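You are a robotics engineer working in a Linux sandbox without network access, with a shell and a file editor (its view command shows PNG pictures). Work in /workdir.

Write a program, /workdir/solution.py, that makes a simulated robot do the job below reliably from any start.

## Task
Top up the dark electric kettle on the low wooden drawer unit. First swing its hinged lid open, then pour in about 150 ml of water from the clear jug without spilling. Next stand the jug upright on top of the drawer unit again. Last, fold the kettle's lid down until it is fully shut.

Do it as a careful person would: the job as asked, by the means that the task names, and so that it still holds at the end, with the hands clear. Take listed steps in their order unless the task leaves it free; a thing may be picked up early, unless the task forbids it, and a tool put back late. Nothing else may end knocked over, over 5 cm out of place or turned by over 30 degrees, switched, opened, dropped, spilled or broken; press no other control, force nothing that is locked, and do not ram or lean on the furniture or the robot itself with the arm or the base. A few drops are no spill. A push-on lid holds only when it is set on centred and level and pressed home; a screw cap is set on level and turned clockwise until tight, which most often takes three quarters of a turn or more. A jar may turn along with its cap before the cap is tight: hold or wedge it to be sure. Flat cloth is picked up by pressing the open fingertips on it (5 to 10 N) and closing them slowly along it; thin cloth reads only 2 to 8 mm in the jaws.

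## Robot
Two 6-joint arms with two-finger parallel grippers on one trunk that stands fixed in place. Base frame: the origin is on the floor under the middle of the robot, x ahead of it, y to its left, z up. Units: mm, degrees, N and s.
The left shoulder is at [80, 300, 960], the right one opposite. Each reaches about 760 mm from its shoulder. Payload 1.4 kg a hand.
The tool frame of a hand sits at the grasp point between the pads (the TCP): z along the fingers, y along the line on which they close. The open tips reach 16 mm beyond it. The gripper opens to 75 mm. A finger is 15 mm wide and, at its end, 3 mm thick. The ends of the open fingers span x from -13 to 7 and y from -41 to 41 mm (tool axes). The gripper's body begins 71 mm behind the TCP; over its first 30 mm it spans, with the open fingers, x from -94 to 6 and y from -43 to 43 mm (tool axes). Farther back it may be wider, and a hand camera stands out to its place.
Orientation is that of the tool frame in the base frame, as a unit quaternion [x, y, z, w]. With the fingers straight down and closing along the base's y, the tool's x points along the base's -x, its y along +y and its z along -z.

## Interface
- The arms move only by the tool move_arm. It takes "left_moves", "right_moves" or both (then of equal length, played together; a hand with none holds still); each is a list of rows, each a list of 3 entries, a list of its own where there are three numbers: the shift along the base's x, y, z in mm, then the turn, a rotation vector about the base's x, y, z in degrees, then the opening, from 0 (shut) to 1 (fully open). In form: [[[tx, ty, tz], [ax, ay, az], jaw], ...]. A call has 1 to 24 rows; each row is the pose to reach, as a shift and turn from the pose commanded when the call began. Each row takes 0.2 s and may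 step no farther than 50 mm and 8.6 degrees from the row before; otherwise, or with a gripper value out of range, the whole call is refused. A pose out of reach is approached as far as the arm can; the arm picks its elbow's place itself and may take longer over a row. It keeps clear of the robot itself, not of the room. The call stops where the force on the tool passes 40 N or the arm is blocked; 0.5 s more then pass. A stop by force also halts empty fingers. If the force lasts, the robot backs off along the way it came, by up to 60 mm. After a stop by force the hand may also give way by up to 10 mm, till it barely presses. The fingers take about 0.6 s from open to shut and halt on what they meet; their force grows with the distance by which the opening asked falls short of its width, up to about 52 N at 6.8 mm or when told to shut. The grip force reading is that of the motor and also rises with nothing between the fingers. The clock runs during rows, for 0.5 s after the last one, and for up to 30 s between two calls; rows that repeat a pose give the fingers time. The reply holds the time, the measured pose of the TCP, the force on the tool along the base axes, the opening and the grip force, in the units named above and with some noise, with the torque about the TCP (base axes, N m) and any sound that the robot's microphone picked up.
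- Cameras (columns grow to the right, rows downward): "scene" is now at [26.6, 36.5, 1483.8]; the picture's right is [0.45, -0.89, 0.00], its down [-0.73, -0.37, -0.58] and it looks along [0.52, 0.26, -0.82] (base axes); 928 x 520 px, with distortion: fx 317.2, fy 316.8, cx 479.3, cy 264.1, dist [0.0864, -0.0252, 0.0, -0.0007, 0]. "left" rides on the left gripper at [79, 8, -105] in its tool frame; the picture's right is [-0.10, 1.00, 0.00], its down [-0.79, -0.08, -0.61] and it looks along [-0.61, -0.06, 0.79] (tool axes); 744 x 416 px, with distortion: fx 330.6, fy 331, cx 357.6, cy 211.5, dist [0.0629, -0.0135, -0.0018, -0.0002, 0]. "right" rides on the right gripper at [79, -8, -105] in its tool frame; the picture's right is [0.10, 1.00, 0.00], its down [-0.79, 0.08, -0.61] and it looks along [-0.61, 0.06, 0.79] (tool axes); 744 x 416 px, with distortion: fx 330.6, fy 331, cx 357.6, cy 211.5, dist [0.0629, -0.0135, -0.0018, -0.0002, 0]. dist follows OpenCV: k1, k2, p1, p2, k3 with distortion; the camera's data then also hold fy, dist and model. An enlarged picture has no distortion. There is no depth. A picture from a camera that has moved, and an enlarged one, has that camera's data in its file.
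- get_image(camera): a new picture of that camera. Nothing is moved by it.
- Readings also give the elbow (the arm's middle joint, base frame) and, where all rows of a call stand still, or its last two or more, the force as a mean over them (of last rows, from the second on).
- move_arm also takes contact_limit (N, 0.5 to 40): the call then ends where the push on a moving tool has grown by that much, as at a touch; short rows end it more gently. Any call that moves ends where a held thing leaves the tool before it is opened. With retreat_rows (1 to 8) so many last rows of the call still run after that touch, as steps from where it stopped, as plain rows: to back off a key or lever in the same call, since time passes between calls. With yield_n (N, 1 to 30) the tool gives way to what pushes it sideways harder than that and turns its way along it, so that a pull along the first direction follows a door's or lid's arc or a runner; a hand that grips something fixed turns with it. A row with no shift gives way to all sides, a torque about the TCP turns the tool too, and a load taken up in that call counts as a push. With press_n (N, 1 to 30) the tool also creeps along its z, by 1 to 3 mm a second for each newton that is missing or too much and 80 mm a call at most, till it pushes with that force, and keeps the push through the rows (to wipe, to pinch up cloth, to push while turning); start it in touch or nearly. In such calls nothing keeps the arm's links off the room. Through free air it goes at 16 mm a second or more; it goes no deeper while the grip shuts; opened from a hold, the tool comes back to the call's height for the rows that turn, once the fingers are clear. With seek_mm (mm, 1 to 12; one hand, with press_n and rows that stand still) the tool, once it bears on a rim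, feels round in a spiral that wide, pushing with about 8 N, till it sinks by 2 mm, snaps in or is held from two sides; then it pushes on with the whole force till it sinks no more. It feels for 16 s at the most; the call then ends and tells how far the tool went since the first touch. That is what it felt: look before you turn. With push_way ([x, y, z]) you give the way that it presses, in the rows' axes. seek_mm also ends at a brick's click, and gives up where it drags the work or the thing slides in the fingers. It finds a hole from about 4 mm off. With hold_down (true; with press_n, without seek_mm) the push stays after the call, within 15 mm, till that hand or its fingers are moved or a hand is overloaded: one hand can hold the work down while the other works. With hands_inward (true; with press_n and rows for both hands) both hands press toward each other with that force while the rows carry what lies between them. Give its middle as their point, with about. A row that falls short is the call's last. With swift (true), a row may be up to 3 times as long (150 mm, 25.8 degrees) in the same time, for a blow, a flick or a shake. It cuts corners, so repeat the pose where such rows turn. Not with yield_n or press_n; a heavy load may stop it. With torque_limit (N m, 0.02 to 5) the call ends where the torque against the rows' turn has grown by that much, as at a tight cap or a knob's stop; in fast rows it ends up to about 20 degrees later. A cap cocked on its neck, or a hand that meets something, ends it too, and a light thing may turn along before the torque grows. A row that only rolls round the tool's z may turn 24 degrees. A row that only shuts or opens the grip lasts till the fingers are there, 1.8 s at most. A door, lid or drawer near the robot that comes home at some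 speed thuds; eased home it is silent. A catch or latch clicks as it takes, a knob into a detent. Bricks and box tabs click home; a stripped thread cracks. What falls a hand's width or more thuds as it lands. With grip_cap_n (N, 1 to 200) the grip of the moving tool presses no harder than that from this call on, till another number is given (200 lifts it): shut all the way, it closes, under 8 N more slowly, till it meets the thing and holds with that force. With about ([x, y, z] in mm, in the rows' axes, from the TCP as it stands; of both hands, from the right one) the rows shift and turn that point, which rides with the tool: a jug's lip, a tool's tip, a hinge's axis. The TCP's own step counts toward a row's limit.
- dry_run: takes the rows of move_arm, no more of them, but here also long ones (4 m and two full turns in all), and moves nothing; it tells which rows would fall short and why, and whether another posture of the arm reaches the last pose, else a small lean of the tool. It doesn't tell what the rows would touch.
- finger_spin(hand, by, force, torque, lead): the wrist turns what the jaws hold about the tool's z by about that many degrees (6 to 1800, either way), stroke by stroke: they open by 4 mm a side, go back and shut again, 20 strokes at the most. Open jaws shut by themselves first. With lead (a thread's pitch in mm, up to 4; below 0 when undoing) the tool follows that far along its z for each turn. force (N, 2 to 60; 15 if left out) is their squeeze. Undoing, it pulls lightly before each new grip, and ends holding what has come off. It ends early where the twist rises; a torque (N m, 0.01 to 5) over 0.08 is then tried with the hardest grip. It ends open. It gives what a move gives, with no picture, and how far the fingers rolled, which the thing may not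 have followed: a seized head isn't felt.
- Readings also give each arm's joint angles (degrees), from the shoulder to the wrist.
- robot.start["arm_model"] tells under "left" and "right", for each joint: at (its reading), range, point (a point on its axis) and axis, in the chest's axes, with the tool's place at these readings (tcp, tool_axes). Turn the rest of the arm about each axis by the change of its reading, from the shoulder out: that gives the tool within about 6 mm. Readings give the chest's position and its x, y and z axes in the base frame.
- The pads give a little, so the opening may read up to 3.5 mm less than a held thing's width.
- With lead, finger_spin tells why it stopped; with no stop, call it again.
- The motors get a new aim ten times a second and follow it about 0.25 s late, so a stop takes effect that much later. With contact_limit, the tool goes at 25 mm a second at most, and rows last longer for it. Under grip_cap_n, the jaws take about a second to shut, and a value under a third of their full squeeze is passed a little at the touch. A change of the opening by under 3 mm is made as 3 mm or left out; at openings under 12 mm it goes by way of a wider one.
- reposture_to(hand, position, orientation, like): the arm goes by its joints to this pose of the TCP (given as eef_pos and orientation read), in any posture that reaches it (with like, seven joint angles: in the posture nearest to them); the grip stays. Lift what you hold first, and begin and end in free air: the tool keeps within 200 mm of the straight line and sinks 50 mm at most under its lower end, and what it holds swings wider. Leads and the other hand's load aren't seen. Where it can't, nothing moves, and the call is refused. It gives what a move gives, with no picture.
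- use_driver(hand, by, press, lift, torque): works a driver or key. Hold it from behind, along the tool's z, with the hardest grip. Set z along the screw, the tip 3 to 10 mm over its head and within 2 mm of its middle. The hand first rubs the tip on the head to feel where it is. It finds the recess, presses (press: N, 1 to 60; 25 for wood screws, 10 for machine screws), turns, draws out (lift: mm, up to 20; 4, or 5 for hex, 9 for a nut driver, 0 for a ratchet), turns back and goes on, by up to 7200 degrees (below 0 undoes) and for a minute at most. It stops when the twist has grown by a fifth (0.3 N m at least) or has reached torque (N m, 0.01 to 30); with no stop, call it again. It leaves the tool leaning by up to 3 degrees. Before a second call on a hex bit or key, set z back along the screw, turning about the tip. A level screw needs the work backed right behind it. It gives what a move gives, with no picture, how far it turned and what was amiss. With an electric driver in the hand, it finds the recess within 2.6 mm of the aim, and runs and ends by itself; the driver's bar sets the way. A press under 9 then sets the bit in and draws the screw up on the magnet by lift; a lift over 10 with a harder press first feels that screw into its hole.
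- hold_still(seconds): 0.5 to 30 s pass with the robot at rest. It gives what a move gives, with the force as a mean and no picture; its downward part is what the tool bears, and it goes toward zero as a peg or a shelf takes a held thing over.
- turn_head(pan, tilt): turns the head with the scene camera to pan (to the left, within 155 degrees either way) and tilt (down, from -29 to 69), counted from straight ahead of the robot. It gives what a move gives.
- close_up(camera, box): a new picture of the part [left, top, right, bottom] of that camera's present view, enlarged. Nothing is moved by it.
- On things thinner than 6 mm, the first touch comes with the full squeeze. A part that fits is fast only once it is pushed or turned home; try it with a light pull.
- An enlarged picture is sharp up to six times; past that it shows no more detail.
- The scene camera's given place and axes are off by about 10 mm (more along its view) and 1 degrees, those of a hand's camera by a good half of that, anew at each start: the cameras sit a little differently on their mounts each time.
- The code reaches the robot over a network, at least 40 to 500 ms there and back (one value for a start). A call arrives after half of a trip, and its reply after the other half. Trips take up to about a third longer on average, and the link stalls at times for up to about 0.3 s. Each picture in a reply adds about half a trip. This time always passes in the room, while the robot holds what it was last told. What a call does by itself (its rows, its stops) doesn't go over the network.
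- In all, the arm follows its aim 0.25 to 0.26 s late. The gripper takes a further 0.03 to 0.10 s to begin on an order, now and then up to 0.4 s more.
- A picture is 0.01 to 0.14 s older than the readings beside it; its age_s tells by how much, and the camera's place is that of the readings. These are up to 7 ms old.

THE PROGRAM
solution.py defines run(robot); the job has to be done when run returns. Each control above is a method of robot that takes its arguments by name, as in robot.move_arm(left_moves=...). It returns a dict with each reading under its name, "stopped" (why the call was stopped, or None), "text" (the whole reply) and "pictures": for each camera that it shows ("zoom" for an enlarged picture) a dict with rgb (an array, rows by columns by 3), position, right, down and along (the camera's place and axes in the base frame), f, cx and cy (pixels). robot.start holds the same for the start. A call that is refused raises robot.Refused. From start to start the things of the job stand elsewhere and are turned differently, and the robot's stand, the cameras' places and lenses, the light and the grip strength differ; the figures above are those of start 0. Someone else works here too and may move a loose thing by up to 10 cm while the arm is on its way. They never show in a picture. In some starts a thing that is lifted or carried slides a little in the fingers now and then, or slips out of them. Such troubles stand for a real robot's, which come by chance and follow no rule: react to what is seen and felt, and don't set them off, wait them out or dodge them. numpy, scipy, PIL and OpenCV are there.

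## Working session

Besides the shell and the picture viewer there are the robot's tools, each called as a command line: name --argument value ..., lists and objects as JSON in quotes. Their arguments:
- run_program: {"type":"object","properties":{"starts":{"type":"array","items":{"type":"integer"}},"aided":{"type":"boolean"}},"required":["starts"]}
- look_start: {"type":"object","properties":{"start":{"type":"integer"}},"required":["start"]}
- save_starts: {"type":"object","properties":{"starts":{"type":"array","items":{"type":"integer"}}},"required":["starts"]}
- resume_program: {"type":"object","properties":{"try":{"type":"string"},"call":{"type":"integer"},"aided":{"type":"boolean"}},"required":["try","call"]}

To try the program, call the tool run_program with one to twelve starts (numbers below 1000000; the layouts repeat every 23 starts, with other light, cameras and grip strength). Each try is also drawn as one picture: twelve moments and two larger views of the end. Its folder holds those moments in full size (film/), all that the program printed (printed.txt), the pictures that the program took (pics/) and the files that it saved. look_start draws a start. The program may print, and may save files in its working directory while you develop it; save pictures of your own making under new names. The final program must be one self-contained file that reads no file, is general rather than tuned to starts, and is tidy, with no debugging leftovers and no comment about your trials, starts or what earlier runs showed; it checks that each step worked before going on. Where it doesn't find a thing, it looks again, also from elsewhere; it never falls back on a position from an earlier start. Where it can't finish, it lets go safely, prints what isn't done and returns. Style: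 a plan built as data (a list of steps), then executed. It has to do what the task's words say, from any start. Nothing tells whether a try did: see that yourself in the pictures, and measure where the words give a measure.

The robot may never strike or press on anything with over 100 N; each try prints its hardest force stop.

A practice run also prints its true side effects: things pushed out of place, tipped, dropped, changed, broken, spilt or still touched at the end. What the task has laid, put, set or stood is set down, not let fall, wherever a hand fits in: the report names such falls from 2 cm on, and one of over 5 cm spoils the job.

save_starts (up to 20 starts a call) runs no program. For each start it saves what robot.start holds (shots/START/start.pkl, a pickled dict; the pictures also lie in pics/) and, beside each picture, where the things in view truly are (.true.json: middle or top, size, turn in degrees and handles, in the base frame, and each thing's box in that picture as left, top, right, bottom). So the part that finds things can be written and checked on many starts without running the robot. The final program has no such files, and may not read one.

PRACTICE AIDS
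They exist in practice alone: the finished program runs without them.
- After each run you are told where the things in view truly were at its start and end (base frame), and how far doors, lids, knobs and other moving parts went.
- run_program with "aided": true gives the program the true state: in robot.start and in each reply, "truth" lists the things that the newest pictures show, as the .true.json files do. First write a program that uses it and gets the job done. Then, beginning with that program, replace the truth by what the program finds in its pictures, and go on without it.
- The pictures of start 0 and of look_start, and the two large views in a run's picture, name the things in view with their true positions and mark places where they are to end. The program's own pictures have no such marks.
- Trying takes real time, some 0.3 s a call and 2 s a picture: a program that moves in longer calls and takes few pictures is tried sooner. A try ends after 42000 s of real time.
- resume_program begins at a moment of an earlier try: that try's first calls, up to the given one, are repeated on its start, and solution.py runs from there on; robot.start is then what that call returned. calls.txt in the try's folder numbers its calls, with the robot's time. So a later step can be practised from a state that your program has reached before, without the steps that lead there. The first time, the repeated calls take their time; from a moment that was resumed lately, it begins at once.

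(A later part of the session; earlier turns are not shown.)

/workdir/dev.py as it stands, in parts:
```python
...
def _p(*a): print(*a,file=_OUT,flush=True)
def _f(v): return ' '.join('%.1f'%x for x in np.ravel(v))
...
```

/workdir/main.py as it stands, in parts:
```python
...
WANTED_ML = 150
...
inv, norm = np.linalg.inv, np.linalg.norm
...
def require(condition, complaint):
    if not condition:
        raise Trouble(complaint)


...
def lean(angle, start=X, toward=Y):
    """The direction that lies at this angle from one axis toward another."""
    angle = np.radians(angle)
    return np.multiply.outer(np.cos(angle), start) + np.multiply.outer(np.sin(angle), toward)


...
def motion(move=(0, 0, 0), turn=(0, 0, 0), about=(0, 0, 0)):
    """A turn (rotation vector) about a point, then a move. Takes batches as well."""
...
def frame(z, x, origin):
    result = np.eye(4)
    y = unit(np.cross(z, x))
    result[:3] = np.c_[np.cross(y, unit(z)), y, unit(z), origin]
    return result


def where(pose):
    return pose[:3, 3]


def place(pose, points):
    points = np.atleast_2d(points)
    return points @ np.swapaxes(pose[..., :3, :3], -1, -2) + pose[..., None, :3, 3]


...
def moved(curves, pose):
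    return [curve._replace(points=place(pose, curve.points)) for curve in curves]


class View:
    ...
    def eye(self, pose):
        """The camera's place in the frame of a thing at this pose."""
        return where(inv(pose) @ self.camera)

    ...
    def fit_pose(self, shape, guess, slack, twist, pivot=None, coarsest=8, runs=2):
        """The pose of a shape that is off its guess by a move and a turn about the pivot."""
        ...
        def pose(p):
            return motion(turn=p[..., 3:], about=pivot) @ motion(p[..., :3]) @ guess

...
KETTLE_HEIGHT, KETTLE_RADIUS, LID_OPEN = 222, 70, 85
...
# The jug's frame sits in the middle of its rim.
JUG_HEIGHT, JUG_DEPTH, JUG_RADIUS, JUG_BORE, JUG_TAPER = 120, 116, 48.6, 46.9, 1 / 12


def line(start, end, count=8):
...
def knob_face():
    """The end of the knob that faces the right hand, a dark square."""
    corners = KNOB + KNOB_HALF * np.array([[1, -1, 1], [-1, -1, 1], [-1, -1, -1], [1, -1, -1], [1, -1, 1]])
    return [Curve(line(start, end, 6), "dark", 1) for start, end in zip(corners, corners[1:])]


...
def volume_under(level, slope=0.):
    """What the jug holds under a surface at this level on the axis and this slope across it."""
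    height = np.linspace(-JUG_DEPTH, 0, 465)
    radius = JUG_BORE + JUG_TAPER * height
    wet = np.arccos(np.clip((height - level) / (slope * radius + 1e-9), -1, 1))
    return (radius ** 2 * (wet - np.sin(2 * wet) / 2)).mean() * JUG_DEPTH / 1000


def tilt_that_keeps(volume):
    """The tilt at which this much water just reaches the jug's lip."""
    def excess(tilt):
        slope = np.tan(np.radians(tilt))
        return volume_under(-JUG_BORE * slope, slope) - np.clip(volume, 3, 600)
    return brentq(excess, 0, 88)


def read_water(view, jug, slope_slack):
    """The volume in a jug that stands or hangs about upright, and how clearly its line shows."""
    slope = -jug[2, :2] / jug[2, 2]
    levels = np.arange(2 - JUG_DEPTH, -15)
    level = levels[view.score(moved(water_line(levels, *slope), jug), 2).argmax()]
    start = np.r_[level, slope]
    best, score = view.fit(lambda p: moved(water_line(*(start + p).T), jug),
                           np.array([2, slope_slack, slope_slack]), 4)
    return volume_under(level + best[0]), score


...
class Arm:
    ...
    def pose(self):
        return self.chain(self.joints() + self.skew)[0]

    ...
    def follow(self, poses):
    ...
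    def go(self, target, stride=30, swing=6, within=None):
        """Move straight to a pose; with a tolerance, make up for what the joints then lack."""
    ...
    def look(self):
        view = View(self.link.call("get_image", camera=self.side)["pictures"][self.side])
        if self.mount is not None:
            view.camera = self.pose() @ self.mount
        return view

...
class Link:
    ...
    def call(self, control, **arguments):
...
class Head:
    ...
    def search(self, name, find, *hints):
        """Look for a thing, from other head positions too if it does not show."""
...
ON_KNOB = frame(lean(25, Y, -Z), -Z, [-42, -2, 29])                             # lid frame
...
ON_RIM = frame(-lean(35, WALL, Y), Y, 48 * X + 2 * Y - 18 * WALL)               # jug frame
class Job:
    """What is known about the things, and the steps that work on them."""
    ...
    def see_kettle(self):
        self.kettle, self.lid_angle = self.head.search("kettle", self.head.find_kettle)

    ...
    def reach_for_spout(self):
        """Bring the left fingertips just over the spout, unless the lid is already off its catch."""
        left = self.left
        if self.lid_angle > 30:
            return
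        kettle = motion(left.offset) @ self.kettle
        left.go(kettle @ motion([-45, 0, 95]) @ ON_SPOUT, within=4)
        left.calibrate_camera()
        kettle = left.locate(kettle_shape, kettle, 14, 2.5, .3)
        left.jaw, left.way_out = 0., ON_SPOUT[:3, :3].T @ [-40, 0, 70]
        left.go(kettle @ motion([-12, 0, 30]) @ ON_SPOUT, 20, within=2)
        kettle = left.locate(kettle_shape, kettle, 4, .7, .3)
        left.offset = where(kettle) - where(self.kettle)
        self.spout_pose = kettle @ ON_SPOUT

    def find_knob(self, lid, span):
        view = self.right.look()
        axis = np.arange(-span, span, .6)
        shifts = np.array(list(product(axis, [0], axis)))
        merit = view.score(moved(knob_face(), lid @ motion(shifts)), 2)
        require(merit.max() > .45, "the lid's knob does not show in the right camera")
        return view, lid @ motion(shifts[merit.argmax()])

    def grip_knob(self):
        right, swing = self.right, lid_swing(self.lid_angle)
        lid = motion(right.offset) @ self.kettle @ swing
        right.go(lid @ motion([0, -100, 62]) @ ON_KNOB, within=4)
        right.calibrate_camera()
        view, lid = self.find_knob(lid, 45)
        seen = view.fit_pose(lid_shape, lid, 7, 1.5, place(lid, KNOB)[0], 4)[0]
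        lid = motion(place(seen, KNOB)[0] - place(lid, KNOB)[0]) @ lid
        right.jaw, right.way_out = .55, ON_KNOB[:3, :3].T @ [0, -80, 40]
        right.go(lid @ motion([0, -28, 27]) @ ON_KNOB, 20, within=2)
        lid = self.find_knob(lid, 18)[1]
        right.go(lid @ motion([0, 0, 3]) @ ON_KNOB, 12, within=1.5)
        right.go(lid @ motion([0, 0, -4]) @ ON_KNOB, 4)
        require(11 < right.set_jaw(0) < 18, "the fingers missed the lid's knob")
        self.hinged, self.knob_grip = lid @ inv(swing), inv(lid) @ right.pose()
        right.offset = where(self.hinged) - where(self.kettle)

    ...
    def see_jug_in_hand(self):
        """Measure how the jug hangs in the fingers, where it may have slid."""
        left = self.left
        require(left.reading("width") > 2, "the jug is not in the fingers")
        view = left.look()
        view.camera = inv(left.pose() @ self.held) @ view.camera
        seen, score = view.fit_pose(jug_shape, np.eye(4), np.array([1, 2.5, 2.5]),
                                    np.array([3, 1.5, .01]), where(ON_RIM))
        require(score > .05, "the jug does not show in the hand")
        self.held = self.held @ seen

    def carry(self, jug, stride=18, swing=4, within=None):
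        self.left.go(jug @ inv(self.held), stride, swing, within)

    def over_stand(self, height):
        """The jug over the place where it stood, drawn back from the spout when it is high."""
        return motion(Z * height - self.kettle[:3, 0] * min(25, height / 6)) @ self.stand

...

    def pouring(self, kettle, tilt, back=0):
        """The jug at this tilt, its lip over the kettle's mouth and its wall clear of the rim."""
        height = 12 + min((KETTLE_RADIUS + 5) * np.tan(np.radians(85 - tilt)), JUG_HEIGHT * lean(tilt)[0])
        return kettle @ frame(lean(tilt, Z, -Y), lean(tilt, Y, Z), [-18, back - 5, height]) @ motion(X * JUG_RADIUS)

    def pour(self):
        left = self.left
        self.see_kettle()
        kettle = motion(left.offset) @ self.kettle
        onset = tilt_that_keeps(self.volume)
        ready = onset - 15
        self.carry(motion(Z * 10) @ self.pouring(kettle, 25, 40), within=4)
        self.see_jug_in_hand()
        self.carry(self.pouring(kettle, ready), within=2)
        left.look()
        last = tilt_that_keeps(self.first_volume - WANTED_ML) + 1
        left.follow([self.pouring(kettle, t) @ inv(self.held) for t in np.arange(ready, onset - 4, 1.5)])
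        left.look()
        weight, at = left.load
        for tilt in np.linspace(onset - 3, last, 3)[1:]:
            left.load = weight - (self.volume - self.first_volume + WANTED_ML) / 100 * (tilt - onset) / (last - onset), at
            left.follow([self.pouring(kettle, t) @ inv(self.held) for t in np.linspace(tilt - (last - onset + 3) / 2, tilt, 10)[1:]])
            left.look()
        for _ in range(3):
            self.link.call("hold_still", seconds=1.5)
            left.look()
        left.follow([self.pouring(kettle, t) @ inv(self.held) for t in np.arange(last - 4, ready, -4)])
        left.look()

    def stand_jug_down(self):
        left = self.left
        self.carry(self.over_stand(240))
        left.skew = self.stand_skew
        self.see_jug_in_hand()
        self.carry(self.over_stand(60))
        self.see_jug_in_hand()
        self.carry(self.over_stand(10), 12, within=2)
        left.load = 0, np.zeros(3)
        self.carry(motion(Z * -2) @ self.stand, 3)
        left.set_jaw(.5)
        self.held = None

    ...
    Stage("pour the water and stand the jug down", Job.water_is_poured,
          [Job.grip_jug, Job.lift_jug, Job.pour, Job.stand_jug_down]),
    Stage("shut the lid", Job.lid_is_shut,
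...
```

View /tmp/m.png

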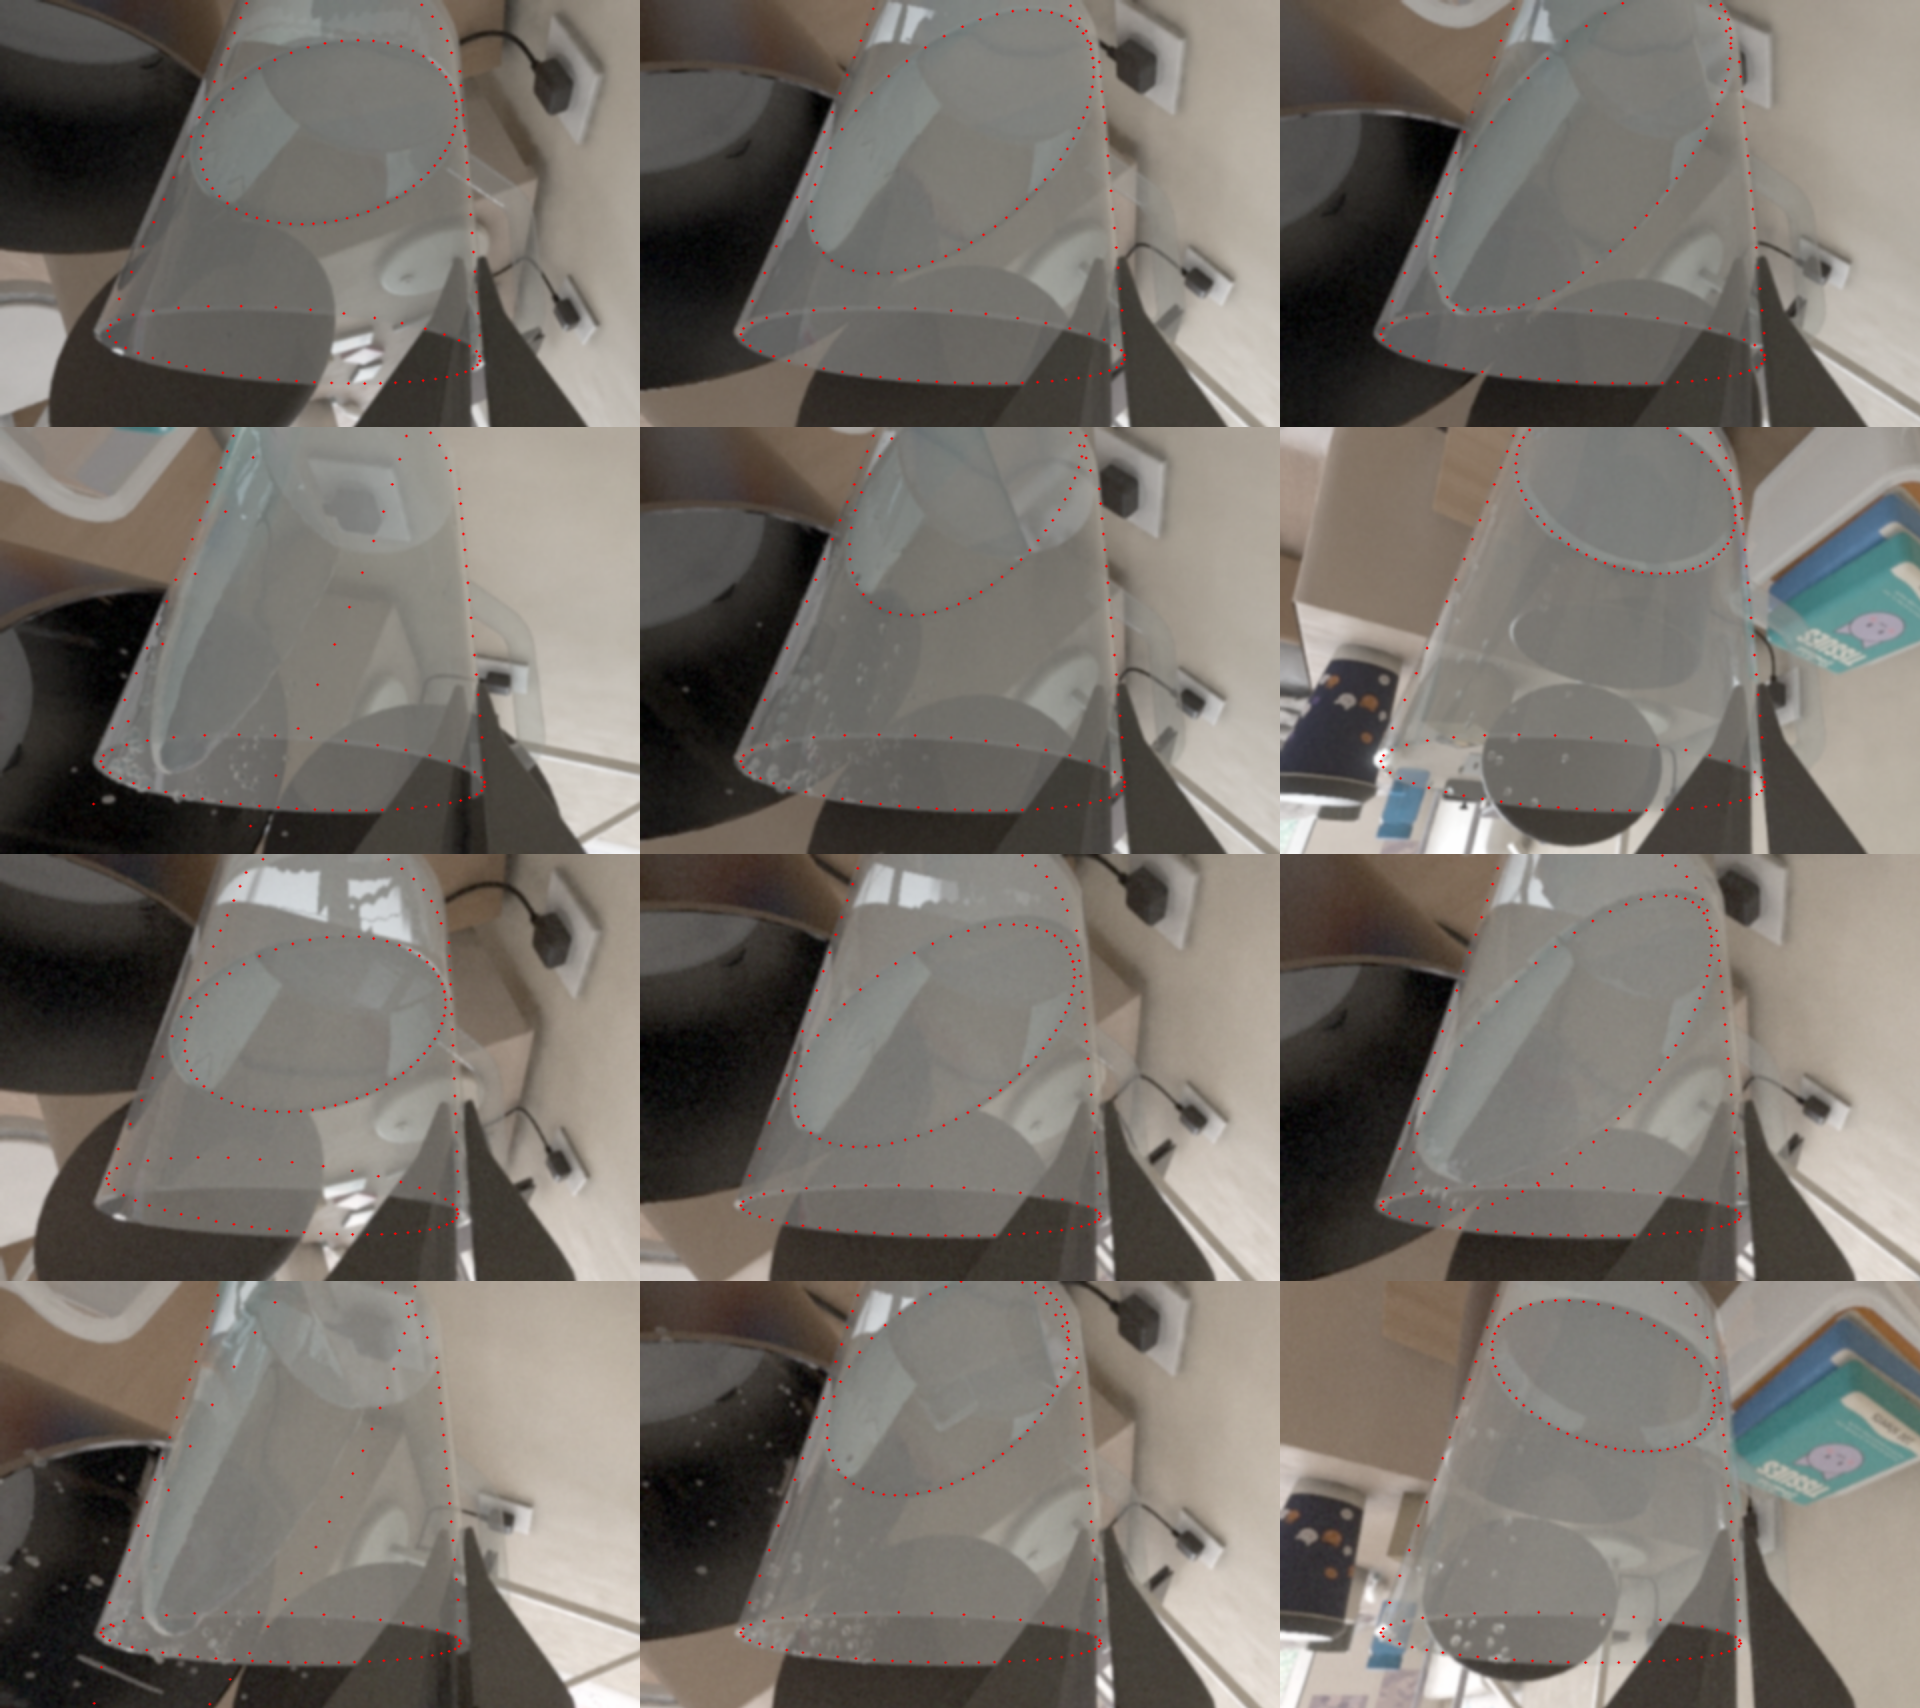

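```bash
cd /workdir && python - <<'E'
s=open('main.py').read()
def rep(a,b):
    global s
    assert s.count(a)==1,(s.count(a),a)
    s=s.replace(a,b)
a=s.index("    def pour(self):");b=s.index("    def stand_jug_down")
s=s[:a]+'''    def bring_jug_to_kettle(self):
        self.see_kettle()
        require(self.lid_angle > LID_OPEN - 10, "the lid is no longer open")
        self.carry(motion(Z * 10) @ self.pouring(25, 40), within=4)
        self.see_jug_in_hand()
        self.carry(self.pouring(self.waiting_tilt()), within=2)

    def waiting_tilt(self):
        return min(40, tilt_that_keeps(self.volume) - 12)

    def bear_jug(self, volume):
        self.left.load = JUG_WEIGHT + volume / 100, place(self.held, -Z * 80)[0]

    def tip_jug(self, tilt, keep):
        """Tip slowly to a tilt that is to leave this much in the jug, let it run, and tip back."""
        def sweep(start, end, step):
            tilts = np.linspace(start, end, 2 + int(abs(end - start) / step))[1:]
            self.left.follow([self.pouring(t) @ inv(self.held) for t in tilts])

        waiting, onset = self.waiting_tilt(), min(tilt - 2, tilt_that_keeps(self.volume) - 3)
        sweep(waiting, onset, 2)
        self.bear_jug(keep)
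        sweep(onset, tilt, 1)
        self.link.call("hold_still", seconds=3)
        self.left.look()
        sweep(tilt, waiting, 4)
        self.link.call("hold_still", seconds=1)

    def pour(self):
        """Pour most of the water, read what is left, and correct the tilt for the rest by that."""
        goal, lag = self.first_volume - WANTED_ML, .5
        self.see_jug_in_hand()
        for keep in (goal + 30, goal, goal):
            if self.volume - keep < 10:
                continue
            tilt = tilt_that_keeps(keep) + lag
            self.tip_jug(tilt, keep)
            view = self.see_jug_in_hand()
            volume, clearness = read_water(view, self.left.pose() @ self.held, .05, keep)
            self.volume = volume if clearness > .1 else keep
            lag = tilt - tilt_that_keeps(self.volume)

'''+s[b:]
rep('''    def pouring(self, kettle, tilt, back=0):''','''    def pouring(self, tilt, back=0):''')
rep('''        return kettle @ frame(lean(tilt, Z, -Y), lean(tilt, Y, Z), [-18, back - 5, height]) @ motion(X * JUG_RADIUS)
''','''        lip = frame(lean(tilt, Z, -Y), lean(tilt, Y, Z), [-18, back - 5, height])
        return motion(self.left.offset) @ self.kettle @ lip @ motion(X * JUG_RADIUS)
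''')
rep('''        view.camera = inv(left.pose() @ self.held) @ view.camera
        seen, score = view.fit_pose(jug_shape, np.eye(4), np.array([1, 2.5, 2.5]),
                                    np.array([3, 1.5, .01]), where(ON_RIM))
        require(score > .05, "the jug does not show in the hand")
        self.held = self.held @ seen
''','''        camera, view.camera = view.camera, inv(left.pose() @ self.held) @ view.camera
        seen, score = view.fit_pose(jug_shape, np.eye(4), np.array([1, 2.5, 2.5]),
                                    np.array([3, 1.5, .01]), where(ON_RIM))
        require(score > .05, "the jug does not show in the hand")
        self.held, view.camera = self.held @ seen, camera
        return view
''')
rep('''        left = self.left
        left.load = 1.9 + self.volume / 100, place(self.held, -Z * 80)[0]
        self.carry(self.over_stand(30), 10)''','''        self.bear_jug(self.volume)
        self.carry(self.over_stand(30), 10)''')
rep('''JUG_HEIGHT, JUG_DEPTH, JUG_RADIUS, JUG_BORE, JUG_TAPER = 120, 116, 48.6, 46.9, 1 / 12
''','''JUG_HEIGHT, JUG_DEPTH, JUG_RADIUS, JUG_BORE, JUG_TAPER = 120, 116, 48.6, 46.9, 1 / 12
JUG_WEIGHT = 1.9
''')
rep('''def read_water(view, jug, slope_slack):
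    """The volume in a jug that stands or hangs about upright, and how clearly its line shows."""
    slope = -jug[2, :2] / jug[2, 2]
    levels = np.arange(2 - JUG_DEPTH, -15)
''','''def read_water(view, jug, slope_slack, expected=None):
    """The volume in the jug, and how clearly its water line shows."""
    slope = -jug[2, :2] / jug[2, 2]
    levels = np.arange(-JUG_DEPTH - 15, -15)
    volumes = np.array([volume_under(level, norm(slope)) for level in levels])
    levels = levels[(volumes > 8) & (True if expected is None else np.abs(volumes - expected) < 50)]
''')
rep('''    return volume_under(level + best[0]), score''','''    return volume_under(level + best[0], norm(slope + best[1:])), score''')
rep('''[Job.grip_jug, Job.lift_jug, Job.pour, Job.stand_jug_down]''','''[Job.grip_jug, Job.lift_jug, Job.bring_jug_to_kettle, Job.pour, Job.stand_jug_down]''')
rep('''        right.go(lid @ motion([0, -100, 62]) @ ON_KNOB, within=4)''','''        right.go(lid @ motion([0, -90, 62]) @ motion(turn=X * -15, about=where(ON_KNOB)) @ ON_KNOB, within=4)''')
rep('''merit.max() > .45''','''merit.max() > .38''')
open('main.py','w').write(s)
d=open('dev.py').read()
d+='''
_rw=read_water
def read_water(*a):
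    r=_rw(*a);_p('   water %.1f sc %.2f'%r,a[3:]);return r
_fk=Job.find_knob
def _fk2(self,lid,span):
    v,l=_fk(self,lid,span);_p('   knob sc %.2f shift'%v.score(moved(knob_face(),l),2)[0],_f(where(inv(lid)@l)));return v,l
Job.find_knob=_fk2
'''
open('dev.py','w').write(d)
E
cat main.py dev.py > solution.py; python -c "
import solution as s
print(s.ON_KNOB[:3,2], (s.motion(turn=s.X*-15)@s.ON_KNOB)[:3,2])
print([(v,round(s.tilt_that_keeps(v),1)) for v in (20,30,50,80,110,130,150,200,250,300,350)])"
```

```text
[ 0.   0.9 -0.4] [ 0.   0.8 -0.6]
[(20, 79.8), (30, 78.1), (50, 75.2), (80, 71.5), (110, 68.2), (130, 66.2), (150, 64.3), (200, 59.8), (250, 55.6), (300, 51.2), (350, 46.1)]
```

run_program --starts '[1,3,4,5,6,7]' --aided true

```text
start 1: the program ran to its end; ended at 337 s after 204 calls; force stops 0; side effects: none; picture: runs/025_start1/film.png
truly, at the start (base frame, mm): kettle lid middle [603.0, -17.0, 830.0], turned to -0.0 degrees (shut 0.0, open 85.0); water jug middle [459.0, 77.0, 660.0], turned -139.0 degrees; electric kettle middle [621.0, -32.0, 719.0], turned -40.0 degrees; tissue pack middle [661.0, 187.0, 761.0], turned -137.0 degrees; tissue pack middle [661.0, 187.0, 726.0], turned -133.0 degrees; tissue pack middle [661.0, 187.0, 691.0], turned -137.0 degrees; tissue pack middle [661.0, 187.0, 656.0], turned -133.0 degrees; clear tub middle [668.0, 202.0, 670.0], turned -135.0 degrees; cup lid middle [771.0, -403.0, 894.0], turned -135.0 degrees; takeaway cup middle [771.0, -403.0, 805.0], turned -135.0 degrees; pedestal key middle [621.0, -234.0, 538.0], turned -135.0 degrees; pedestal lock middle [636.0, -222.0, 538.0], turned to 90.0 degrees (shut 0.0, open 90.0); small card box middle [827.0, -304.0, 767.0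], turned -105.0 degrees; kettle base middle [605.0, -18.0, 611.0], turned -40.0 degrees
truly, at the end (base frame, mm): kettle lid middle [649.0, -54.0, 897.0], turned to 83.7 degrees (shut 0.0, open 85.0); water jug middle [470.0, 66.0, 660.0], turned -126.0 degrees; electric kettle middle [621.0, -32.0, 720.0], turned -40.0 degrees; tissue pack middle [661.0, 187.0, 761.0], turned -137.0 degrees; tissue pack middle [661.0, 187.0, 726.0], turned -133.0 degrees; tissue pack middle [661.0, 187.0, 691.0], turned -137.0 degrees; cup lid middle [771.0, -403.0, 894.0], turned -135.0 degrees; tissue pack middle [661.0, 187.0, 656.0], turned -133.0 degrees; clear tub middle [668.0, 202.0, 670.0], turned -135.0 degrees; takeaway cup middle [771.0, -403.0, 805.0], turned -135.0 degrees
truly, parts that move: kettle lid turns from 0 (shut) to 85 (open) degrees: -0 at the start, -0 to 83.8 on the way, 83.7 at the end; pedestal lock turns from 0 (shut) to 90 (open) degrees: 90 at the start, 90 to 90 on the way, 90 at the end; pedestal top drawer slides from 0 (shut) to 330 (open) mm: 0 at the start, 0 to 0 on the way, 0 at the end; desk lamp power button slides from 0 (shut) to 2 (open) mm: -0 at the start, -0 to -0 on the way, -0 at the end; desk lamp head turns from 0 (shut) to 60 (open) degrees: 48 at the start, 48 to 48 on the way, 48 at the end; pedestal middle drawer slides from 0 (shut) to 330 (open) mm: 0 at the start, 0 to 0 on the way, 0 at the end
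Trying to pour the water and stand the jug down: a pose is out of the left arm's reach.
Trying to pour the water and stand the jug down: a pose is out of the left arm's reach.
Trying to pour the water and stand the jug down: a pose is out of the left arm's reach.
Trying to pour the water and stand the jug down: a pose is out of the left arm's reach.
Stopped, as the attempts are used up. Not done: pour the water and stand the jug down; shut the lid.

start 3: the program ran to its end; ended at 201 s after 126 calls; force stops 0; side effects: none; picture: runs/025_start3/film.png
truly, at the start (base frame, mm): kettle lid middle [533.0, -17.0, 830.0], turned to -0.0 degrees (shut 0.0, open 85.0); water jug middle [367.0, 57.0, 660.0], turned -127.0 degrees; electric kettle middle [551.0, -32.0, 719.0], turned -40.0 degrees; pedestal top top [607.0, 49.0, 600.0], turned -45.0 degrees; tissue pack middle [590.0, 187.0, 761.0], turned -137.0 degrees; tissue pack middle [590.0, 187.0, 726.0], turned -133.0 degrees; tissue pack middle [590.0, 187.0, 691.0], turned -137.0 degrees; tissue pack middle [590.0, 187.0, 656.0], turned -133.0 degrees; cup lid middle [700.0, -403.0, 894.0], turned -135.0 degrees; clear tub middle [598.0, 202.0, 670.0], turned -135.0 degrees; takeaway cup middle [700.0, -403.0, 805.0], turned -135.0 degrees; tissue pack middle [590.0, 187.0, 621.0], turned -137.0 degrees; small card box middle [757.0, -304.0, 767.0], turned -105.0 degrees; pedestal key middle [550.0, -234.0, 538.0], turned -135.0 degrees; kettle switch middle [617.0, -88.0, 639.0], turned to 0.0 degrees (shut 0.0, open 14.0); pedestal lock middle [565.0, -222.0, 538.0], turned to 90.0 degrees (shut 0.0, open 90.0)
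truly, at the end (base frame, mm): kettle lid middle [582.0, -55.0, 896.0], turned to 84.3 degrees (shut 0.0, open 85.0); water jug middle [371.0, 52.0, 660.0], turned -130.0 degrees; electric kettle middle [551.0, -32.0, 719.0], turned -40.0 degrees; tissue pack middle [590.0, 187.0, 761.0], turned -137.0 degrees; tissue pack middle [590.0, 187.0, 726.0], turned -133.0 degrees; tissue pack middle [590.0, 187.0, 691.0], turned -137.0 degrees; cup lid middle [700.0, -403.0, 894.0], turned -135.0 degrees; tissue pack middle [590.0, 187.0, 656.0], turned -133.0 degrees; takeaway cup middle [700.0, -403.0, 805.0], turned -135.0 degrees; clear tub middle [598.0, 202.0, 670.0], turned -135.0 degrees; tissue pack middle [590.0, 187.0, 621.0], turned -137.0 degrees; small card box middle [757.0, -304.0, 767.0], turned -105.0 degrees
truly, parts that move: kettle lid turns from 0 (shut) to 85 (open) degrees: -0 at the start, -0 to 85 on the way, 84.3 at the end; kettle switch turns from 0 (shut) to 14 (open) degrees: 0 at the start, 0 to 0 on the way, 0 at the end; pedestal lock turns from 0 (shut) to 90 (open) degrees: 90 at the start, 90 to 90 on the way, 90 at the end; pedestal top drawer slides from 0 (shut) to 330 (open) mm: 0 at the start, 0 to 0 on the way, 0 at the end; desk lamp head turns from 0 (shut) to 60 (open) degrees: 48 at the start, 48 to 48 on the way, 48 at the end; desk lamp power button slides from 0 (shut) to 2 (open) mm: -0 at the start, -0 to -0 on the way, -0 at the end; pedestal middle drawer slides from 0 (shut) to 330 (open) mm: 0 at the start, 0 to 0 on the way, 0 at the end
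Trying to shut the lid: a pose is out of the right arm's reach.
Trying to shut the lid: a pose is out of the right arm's reach.
Trying to shut the lid: a pose is out of the right arm's reach.
Trying to shut the lid: a pose is out of the right arm's reach.
Stopped, as the attempts are used up. Not done: shut the lid.

start 4: the program ran to its end; ended at 200 s after 120 calls; force stops 0; side effects: none; picture: runs/025_start4/film.png
truly, at the start (base frame, mm): kettle lid middle [533.0, -17.0, 830.0], turned to -0.0 degrees (shut 0.0, open 85.0); water jug middle [403.0, 97.0, 660.0], turned 57.0 degrees; electric kettle middle [551.0, -32.0, 719.0], turned -40.0 degrees; tissue pack middle [590.0, 187.0, 761.0], turned -137.0 degrees; tissue pack middle [590.0, 187.0, 726.0], turned -133.0 degrees; tissue pack middle [590.0, 187.0, 691.0], turned -137.0 degrees; tissue pack middle [590.0, 187.0, 656.0], turned -133.0 degrees; clear tub middle [598.0, 202.0, 670.0], turned -135.0 degrees; takeaway cup middle [700.0, -403.0, 805.0], turned -135.0 degrees; tissue pack middle [590.0, 187.0, 621.0], turned -137.0 degrees; small card box middle [757.0, -304.0, 767.0], turned -105.0 degrees; pedestal key middle [550.0, -234.0, 538.0], turned -135.0 degrees; pedestal lock middle [565.0, -222.0, 538.0], turned to 90.0 degrees (shut 0.0, open 90.0); kettle base middle [534.0, -18.0, 611.0], turned -40.0 degrees
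truly, at the end (base frame, mm): kettle lid middle [582.0, -53.0, 896.0], turned to 84.5 degrees (shut 0.0, open 85.0); water jug middle [411.0, 92.0, 660.0], turned 54.0 degrees; electric kettle middle [551.0, -31.0, 719.0], turned -39.0 degrees; tissue pack middle [590.0, 187.0, 761.0], turned -137.0 degrees; tissue pack middle [590.0, 187.0, 726.0], turned -133.0 degrees; cup lid middle [700.0, -403.0, 894.0], turned -135.0 degrees; tissue pack middle [590.0, 187.0, 691.0], turned -137.0 degrees; takeaway cup middle [700.0, -403.0, 805.0], turned -135.0 degrees; tissue pack middle [590.0, 187.0, 656.0], turned -133.0 degrees; clear tub middle [598.0, 202.0, 670.0], turned -135.0 degrees; tissue pack middle [590.0, 187.0, 621.0], turned -137.0 degrees; small card box middle [757.0, -304.0, 767.0], turned -105.0 degrees
truly, parts that move: kettle lid turns from 0 (shut) to 85 (open) degrees: -0 at the start, -0 to 85 on the way, 84.5 at the end; pedestal lock turns from 0 (shut) to 90 (open) degrees: 90 at the start, 90 to 90 on the way, 90 at the end; pedestal top drawer slides from 0 (shut) to 330 (open) mm: 0 at the start, 0 to 0 on the way, 0 at the end; desk lamp head turns from 0 (shut) to 60 (open) degrees: 48 at the start, 48 to 48 on the way, 48 at the end; desk lamp power button slides from 0 (shut) to 2 (open) mm: -0 at the start, -0 to -0 on the way, -0 at the end; pedestal middle drawer slides from 0 (shut) to 330 (open) mm: 0 at the start, 0 to 0 on the way, 0 at the end
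Trying to shut the lid: a pose is out of the right arm's reach.
Trying to shut the lid: a pose is out of the right arm's reach.
Trying to shut the lid: a pose is out of the right arm's reach.
Trying to shut the lid: a pose is out of the right arm's reach.
Stopped, as the attempts are used up. Not done: shut the lid.

start 5: the program ran to its end; ended at 196 s after 129 calls; force stops 0; side effects: none; picture: runs/025_start5/film.png
truly, at the start (base frame, mm): kettle lid middle [533.0, -17.0, 830.0], turned to -0.0 degrees (shut 0.0, open 85.0); water jug middle [425.0, 110.0, 660.0], turned -136.0 degrees; electric kettle middle [551.0, -32.0, 719.0], turned -40.0 degrees; pedestal top top [607.0, 49.0, 600.0], turned -45.0 degrees; tissue pack middle [590.0, 187.0, 761.0], turned -137.0 degrees; tissue pack middle [590.0, 187.0, 726.0], turned -133.0 degrees; tissue pack middle [590.0, 187.0, 691.0], turned -137.0 degrees; cup lid middle [700.0, -403.0, 894.0], turned -135.0 degrees; tissue pack middle [590.0, 187.0, 656.0], turned -133.0 degrees; clear tub middle [598.0, 202.0, 670.0], turned -135.0 degrees; takeaway cup middle [700.0, -403.0, 805.0], turned -135.0 degrees; tissue pack middle [590.0, 187.0, 621.0], turned -137.0 degrees; small card box middle [757.0, -304.0, 767.0], turned -105.0 degrees; pedestal key middle [550.0, -234.0, 538.0], turned -135.0 degrees; pedestal lock middle [565.0, -222.0, 538.0], turned to 90.0 degrees (shut 0.0, open 90.0); kettle base middle [534.0, -18.0, 611.0], turned -40.0 degrees
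truly, at the end (base frame, mm): kettle lid middle [580.0, -54.0, 896.0], turned to 82.4 degrees (shut 0.0, open 85.0); water jug middle [432.0, 102.0, 660.0], turned -131.0 degrees; electric kettle middle [551.0, -32.0, 719.0], turned -41.0 degrees; tissue pack middle [590.0, 187.0, 761.0], turned -137.0 degrees; tissue pack middle [590.0, 187.0, 726.0], turned -133.0 degrees; tissue pack middle [590.0, 187.0, 691.0], turned -137.0 degrees; cup lid middle [700.0, -403.0, 894.0], turned -135.0 degrees; tissue pack middle [590.0, 187.0, 656.0], turned -133.0 degrees; takeaway cup middle [700.0, -403.0, 805.0], turned -135.0 degrees; clear tub middle [598.0, 202.0, 670.0], turned -135.0 degrees; tissue pack middle [590.0, 187.0, 621.0], turned -137.0 degrees; small card box middle [757.0, -304.0, 767.0], turned -105.0 degrees
truly, parts that move: kettle lid turns from 0 (shut) to 85 (open) degrees: -0 at the start, -0 to 85 on the way, 82.4 at the end; pedestal lock turns from 0 (shut) to 90 (open) degrees: 90 at the start, 90 to 90 on the way, 90 at the end; pedestal top drawer slides from 0 (shut) to 330 (open) mm: 0 at the start, 0 to 0 on the way, 0 at the end; desk lamp head turns from 0 (shut) to 60 (open) degrees: 48 at the start, 48 to 48 on the way, 48 at the end; desk lamp power button slides from 0 (shut) to 2 (open) mm: -0 at the start, -0 to -0 on the way, -0 at the end; pedestal middle drawer slides from 0 (shut) to 330 (open) mm: 0 at the start, 0 to 0 on the way, 0 at the end
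Trying to shut the lid: a pose is out of the right arm's reach.
Trying to shut the lid: a pose is out of the right arm's reach.
Trying to shut the lid: the lid's knob does not show in the right camera.
Trying to shut the lid: a pose is out of the right arm's reach.
Stopped, as the attempts are used up. Not done: shut the lid.

start 6: the program ran to its end; ended at 203 s after 125 calls; force stops 0; side effects: none; picture: runs/025_start6/film.png
truly, at the start (base frame, mm): kettle lid middle [533.0, -17.0, 830.0], turned to -0.0 degrees (shut 0.0, open 85.0); water jug middle [382.0, 71.0, 660.0], turned -144.0 degrees; electric kettle middle [551.0, -32.0, 719.0], turned -40.0 degrees; pedestal top top [607.0, 49.0, 600.0], turned -45.0 degrees; tissue pack middle [590.0, 187.0, 761.0], turned -137.0 degrees; tissue pack middle [590.0, 187.0, 726.0], turned -133.0 degrees; tissue pack middle [590.0, 187.0, 691.0], turned -137.0 degrees; tissue pack middle [590.0, 187.0, 656.0], turned -133.0 degrees; clear tub middle [598.0, 202.0, 670.0], turned -135.0 degrees; takeaway cup middle [700.0, -403.0, 805.0], turned -135.0 degrees; tissue pack middle [590.0, 187.0, 621.0], turned -137.0 degrees; small card box middle [757.0, -304.0, 767.0], turned -105.0 degrees; pedestal key middle [550.0, -234.0, 538.0], turned -135.0 degrees; kettle switch middle [617.0, -88.0, 639.0], turned to 0.0 degrees (shut 0.0, open 14.0); pedestal lock middle [565.0, -222.0, 538.0], turned to 90.0 degrees (shut 0.0, open 90.0); kettle base middle [534.0, -18.0, 611.0], turned -40.0 degrees
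truly, at the end (base frame, mm): kettle lid middle [581.0, -55.0, 896.0], turned to 84.5 degrees (shut 0.0, open 85.0); water jug middle [390.0, 64.0, 660.0], turned -142.0 degrees; electric kettle middle [550.0, -32.0, 719.0], turned -41.0 degrees; pedestal top top [607.0, 49.0, 600.0], turned -45.0 degrees; tissue pack middle [590.0, 187.0, 761.0], turned -137.0 degrees; tissue pack middle [590.0, 187.0, 726.0], turned -133.0 degrees; cup lid middle [700.0, -403.0, 894.0], turned -135.0 degrees; tissue pack middle [590.0, 187.0, 691.0], turned -137.0 degrees; takeaway cup middle [700.0, -403.0, 805.0], turned -135.0 degrees; tissue pack middle [590.0, 187.0, 656.0], turned -133.0 degrees; clear tub middle [598.0, 202.0, 670.0], turned -135.0 degrees; tissue pack middle [590.0, 187.0, 621.0], turned -137.0 degrees; small card box middle [757.0, -304.0, 767.0], turned -105.0 degrees
truly, parts that move: kettle lid turns from 0 (shut) to 85 (open) degrees: -0 at the start, -0 to 85 on the way, 84.5 at the end; kettle switch turns from 0 (shut) to 14 (open) degrees: 0 at the start, 0 to 0 on the way, 0 at the end; pedestal lock turns from 0 (shut) to 90 (open) degrees: 90 at the start, 90 to 90 on the way, 90 at the end; pedestal top drawer slides from 0 (shut) to 330 (open) mm: 0 at the start, 0 to 0 on the way, 0 at the end; desk lamp head turns from 0 (shut) to 60 (open) degrees: 48 at the start, 48 to 48 on the way, 48 at the end; desk lamp power button slides from 0 (shut) to 2 (open) mm: -0 at the start, -0 to -0 on the way, -0 at the end; pedestal middle drawer slides from 0 (shut) to 330 (open) mm: 0 at the start, 0 to 0 on the way, 0 at the end
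Trying to shut the lid: a pose is out of the right arm's reach.
Trying to shut the lid: a pose is out of the right arm's reach.
Trying to shut the lid: a pose is out of the right arm's reach.
Trying to shut the lid: a pose is out of the right arm's reach.
Stopped, as the attempts are used up. Not done: shut the lid.

start 7: the program ran to its end; ended at 236 s after 118 calls; force stops 0; side effects: none; picture: runs/025_start7/film.png
truly, at the start (base frame, mm): kettle lid middle [568.0, 19.0, 830.0], turned to -0.0 degrees (shut 0.0, open 85.0); water jug middle [431.0, 117.0, 660.0], turned 40.0 degrees; electric kettle middle [586.0, 4.0, 719.0], turned -40.0 degrees; tissue pack middle [626.0, 223.0, 761.0], turned -137.0 degrees; tissue pack middle [626.0, 223.0, 726.0], turned -133.0 degrees; tissue pack middle [626.0, 223.0, 691.0], turned -137.0 degrees; tissue pack middle [626.0, 223.0, 656.0], turned -133.0 degrees; clear tub middle [633.0, 237.0, 670.0], turned -135.0 degrees; cup lid middle [735.0, -368.0, 894.0], turned -135.0 degrees; takeaway cup middle [735.0, -368.0, 805.0], turned -135.0 degrees; tissue pack middle [626.0, 223.0, 621.0], turned -137.0 degrees; pedestal key middle [586.0, -199.0, 538.0], turned -135.0 degrees; small card box middle [792.0, -269.0, 767.0], turned -105.0 degrees; pedestal lock middle [601.0, -187.0, 538.0], turned to 90.0 degrees (shut 0.0, open 90.0); kettle base middle [569.0, 18.0, 611.0], turned -40.0 degrees
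truly, at the end (base frame, mm): kettle lid middle [615.0, -21.0, 896.0], turned to 83.5 degrees (shut 0.0, open 85.0); water jug middle [442.0, 112.0, 660.0], turned 43.0 degrees; electric kettle middle [586.0, 3.0, 719.0], turned -41.0 degrees; pedestal top top [643.0, 84.0, 600.0], turned -45.0 degrees; tissue pack middle [626.0, 223.0, 761.0], turned -137.0 degrees; tissue pack middle [626.0, 223.0, 726.0], turned -133.0 degrees; cup lid middle [735.0, -368.0, 894.0], turned -135.0 degrees; tissue pack middle [626.0, 223.0, 691.0], turned -137.0 degrees; takeaway cup middle [735.0, -368.0, 805.0], turned -135.0 degrees; tissue pack middle [626.0, 223.0, 656.0], turned -133.0 degrees; clear tub middle [633.0, 237.0, 670.0], turned -135.0 degrees; tissue pack middle [626.0, 223.0, 621.0], turned -137.0 degrees
truly, parts that move: kettle lid turns from 0 (shut) to 85 (open) degrees: -0 at the start, -0 to 85 on the way, 83.5 at the end; pedestal lock turns from 0 (shut) to 90 (open) degrees: 90 at the start, 90 to 90 on the way, 90 at the end; kettle switch turns from 0 (shut) to 14 (open) degrees: 0 at the start, 0 to 0 on the way, 0 at the end; pedestal top drawer slides from 0 (shut) to 330 (open) mm: 0 at the start, 0 to 0 on the way, 0 at the end; desk lamp head turns from 0 (shut) to 60 (open) degrees: 48 at the start, 48 to 48 on the way, 48 at the end; desk lamp power button slides from 0 (shut) to 2 (open) mm: -0 at the start, -0 to -0 on the way, -0 at the end; pedestal middle drawer slides from 0 (shut) to 330 (open) mm: 0 at the start, 0 to 0 on the way, 0 at the end
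Trying to shut the lid: a pose is out of the right arm's reach.
Trying to shut the lid: a pose is out of the right arm's reach.
Trying to shut the lid: a pose is out of the right arm's reach.
Trying to shut the lid: a pose is out of the right arm's reach.
Stopped, as the attempts are used up. Not done: shut the lid.
```

```bash
cd /workdir; cat > sl.py <<'E'
import sys,re,glob
# compact digest of dev logs: sl.py run [starts]
run=sys.argv[1]
for d in sorted(glob.glob(f'/workdir/runs/{run}_start*'),key=lambda p:int(p.split('start')[1])):
    s=d.split('start')[1]
    if sys.argv[2:] and s not in sys.argv[2:]: continue
    out=[];step=''
    for x in open(d+'/log.txt'):
        x=x.strip()
        if x.startswith('>>'): step=x.split()[1]
        elif x.startswith('!!'): out.append('\n      !![%s] %s\n     '%(step,x[3:70]))
        elif x.startswith('knob'): out.append('k'+x.split()[2][1:])
        elif x.startswith('fit kettle_shape'): out.append('K'+x.split()[3][1:])
        elif x.startswith('fit lid_shape'): out.append('L'+x.split()[3][1:])
        elif x.startswith(('fit jug_shape','fit held_jug_shape')) and step!='water_is_poured': out.append('j'+x.split()[3][1:])
        elif x.startswith('water'): out.append('[V%s %s]'%(x.split()[1],x.split()[3][1:]))
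        elif x.startswith('<< lid_is'):
            t=re.search(r'\|\s+lid (\S+)',x);out.append('(lid %s/%s)'%(x.split()[4],t.group(1) if t else '?'))
        elif ' n0 ' in x and 'est J' in x and step=='pour':
            t=re.search(r' t(\d+) y\S+\s+est J .* t(\S+)',x)
            if t and float(t.group(2))>50: out.append('<tilt %s/%s>'%(t.group(2),t.group(1)))
    print(s+':',*out)
E
python sl.py 025; grep -B6 -m1 '!!' runs/025_start1/log.txt | cut -c1-230
```

```text
1: (lid 0.1/-0.0) K.43 K.42 k.64 L.50 k.66 (lid 80.9/83.8) [V294.3 .06] [V208.1 .44] j.37 j.29 j.28 j.19 j.11 
      !![bring_jug_to_kettle] a pose is out of the left arm's reach
      j.16 j.16 [V207.1 .42] j.38 j.29 j.27 j.22 j.15 
      !![bring_jug_to_kettle] a pose is out of the left arm's reach
      j.15 j.23 [V206.5 .41] j.39 j.29 j.31 j.25 j.14 
      !![bring_jug_to_kettle] a pose is out of the left arm's reach
      j.13 j.25 [V207.4 .40] j.39 j.28 j.29 j.27 j.17 
      !![bring_jug_to_kettle] a pose is out of the left arm's reach
      j.18 j.27 [V206.8 .42]
3: (lid 0.3/-0.0) K.46 K.42 k.61 L.55 k.67 (lid 82.3/84.3) [V269.0 .47] j.37 j.24 j.19 j.16 j.15 j.14 j.14 <tilt 64.6/65> j.16 [V151.4 .16] <tilt 67.9/69> j.14 [V99.9 .14] j.14 j.19 [V103.8 .42] (lid 82.3/84.3) 
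      !![grip_knob] a pose is out of the right arm's reach
      (lid 82.4/84.3) 
      !![grip_knob] a pose is out of the right arm's reach
      (lid 82.4/84.3) 
      !![grip_knob] a pose is out of the right arm's reach
      (lid 82.3/84.3) 
      !![grip_knob] a pose is out of the right arm's reach
      (lid 82.3/84.3)
4: (lid 0.3/-0.0) K.47 K.40 k.56 L.27 k.48 (lid 82.4/84.5) [V249.3 .60] j.38 j.27 j.29 j.24 j.17 j.22 j.24 <tilt 66.3/66> j.25 [V145.0 .25] <tilt 71.2/72> j.20 [V77.0 .22] j.18 j.26 [V84.3 .55] (lid 82.4/84.5) 
      !![grip_knob] a pose is out of the right arm's reach
      (lid 82.4/84.5) 
      !![grip_knob] a pose is out of the right arm's reach
      (lid 82.4/84.5) 
      !![grip_knob] a pose is out of the right arm's reach
      (lid 82.4/84.5) 
      !![grip_knob] a pose is out of the right arm's reach
      (lid 82.4/84.5)
5: (lid 0.3/-0.0) K.47 K.43 k.54 L.49 k.54 (lid 84.5/82.5) [V214.3 .48] j.30 j.25 j.23 j.20 j.17 j.16 j.18 <tilt 70.3/71> j.17 [V80.1 .21] <tilt 72.2/73> j.19 [V63.6 .17] j.19 j.25 [V72.4 .43] (lid 80.2/82.4) 
      !![grip_knob] a pose is out of the right arm's reach
      (lid 80.7/82.4) 
      !![grip_knob] a pose is out of the right arm's reach
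      (lid 79.2/82.4) k.62 L.59 
      !![grip_knob] the lid's knob does not show in the right camera
      (lid 80.8/82.4) 
      !![grip_knob] a pose is out of the right arm's reach
      (lid 81.3/82.4)
6: (lid 0.0/-0.0) K.42 K.40 k.67 L.63 k.68 (lid 82.4/84.6) [V233.7 .53] j.37 j.29 j.33 j.25 j.15 j.17 j.19 <tilt 68.3/69> j.20 [V111.8 .26] <tilt 71.3/72> j.22 [V69.5 .19] j.16 j.24 [V240.0 .08] [V75.6 .50] (lid 82.3/84.5) 
      !![grip_knob] a pose is out of the right arm's reach
      (lid 82.3/84.5) 
      !![grip_knob] a pose is out of the right arm's reach
      (lid 82.3/84.5) 
      !![grip_knob] a pose is out of the right arm's reach
      (lid 82.3/84.5) 
      !![grip_knob] a pose is out of the right arm's reach
      (lid 82.3/84.5)
7: (lid -0.2/-0.0) K.42 K.42 k.56 L.50 k.64 (lid 84.4/83.7) [V272.8 .50] j.35 j.28 j.26 j.27 j.15 j.15 j.19 <tilt 64.7/66> j.21 [V146.9 .29] <tilt 67.3/69> j.19 [V109.2 .25] j.17 j.21 [V272.3 .10] [V385.7 .09] [V107.0 .45] (lid 82.1/83.5) 
      !![grip_knob] a pose is out of the right arm's reach
      (lid 81.7/83.5) 
      !![grip_knob] a pose is out of the right arm's reach
      (lid 80.7/83.5) 
      !![grip_knob] a pose is out of the right arm's reach
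      (lid 84.4/83.5) 
      !![grip_knob] a pose is out of the right arm's reach
      (lid 84.4/83.5)
   fit round_parts sc 0.42 move 5.6 1.3 -9.1 turn -0.0 0.1 0.0
   fit shape sc 0.33 move 0.4 0.0 -0.3 turn 0.0 0.0 0.8
   fit shape sc 0.33 move -0.2 -0.0 0.2 turn 0.0 -0.0 0.1
   fit round_parts sc 0.50 move 18.5 1.7 -14.4 turn -1.0 -0.1 -0.0
   fit shape sc 0.41 move 1.3 0.1 -1.7 turn 0.0 0.2 1.2
   fit shape sc 0.44 move -0.3 -0.2 0.3 turn -0.0 -0.0 -1.1
!! a pose is out of the left arm's reach
```

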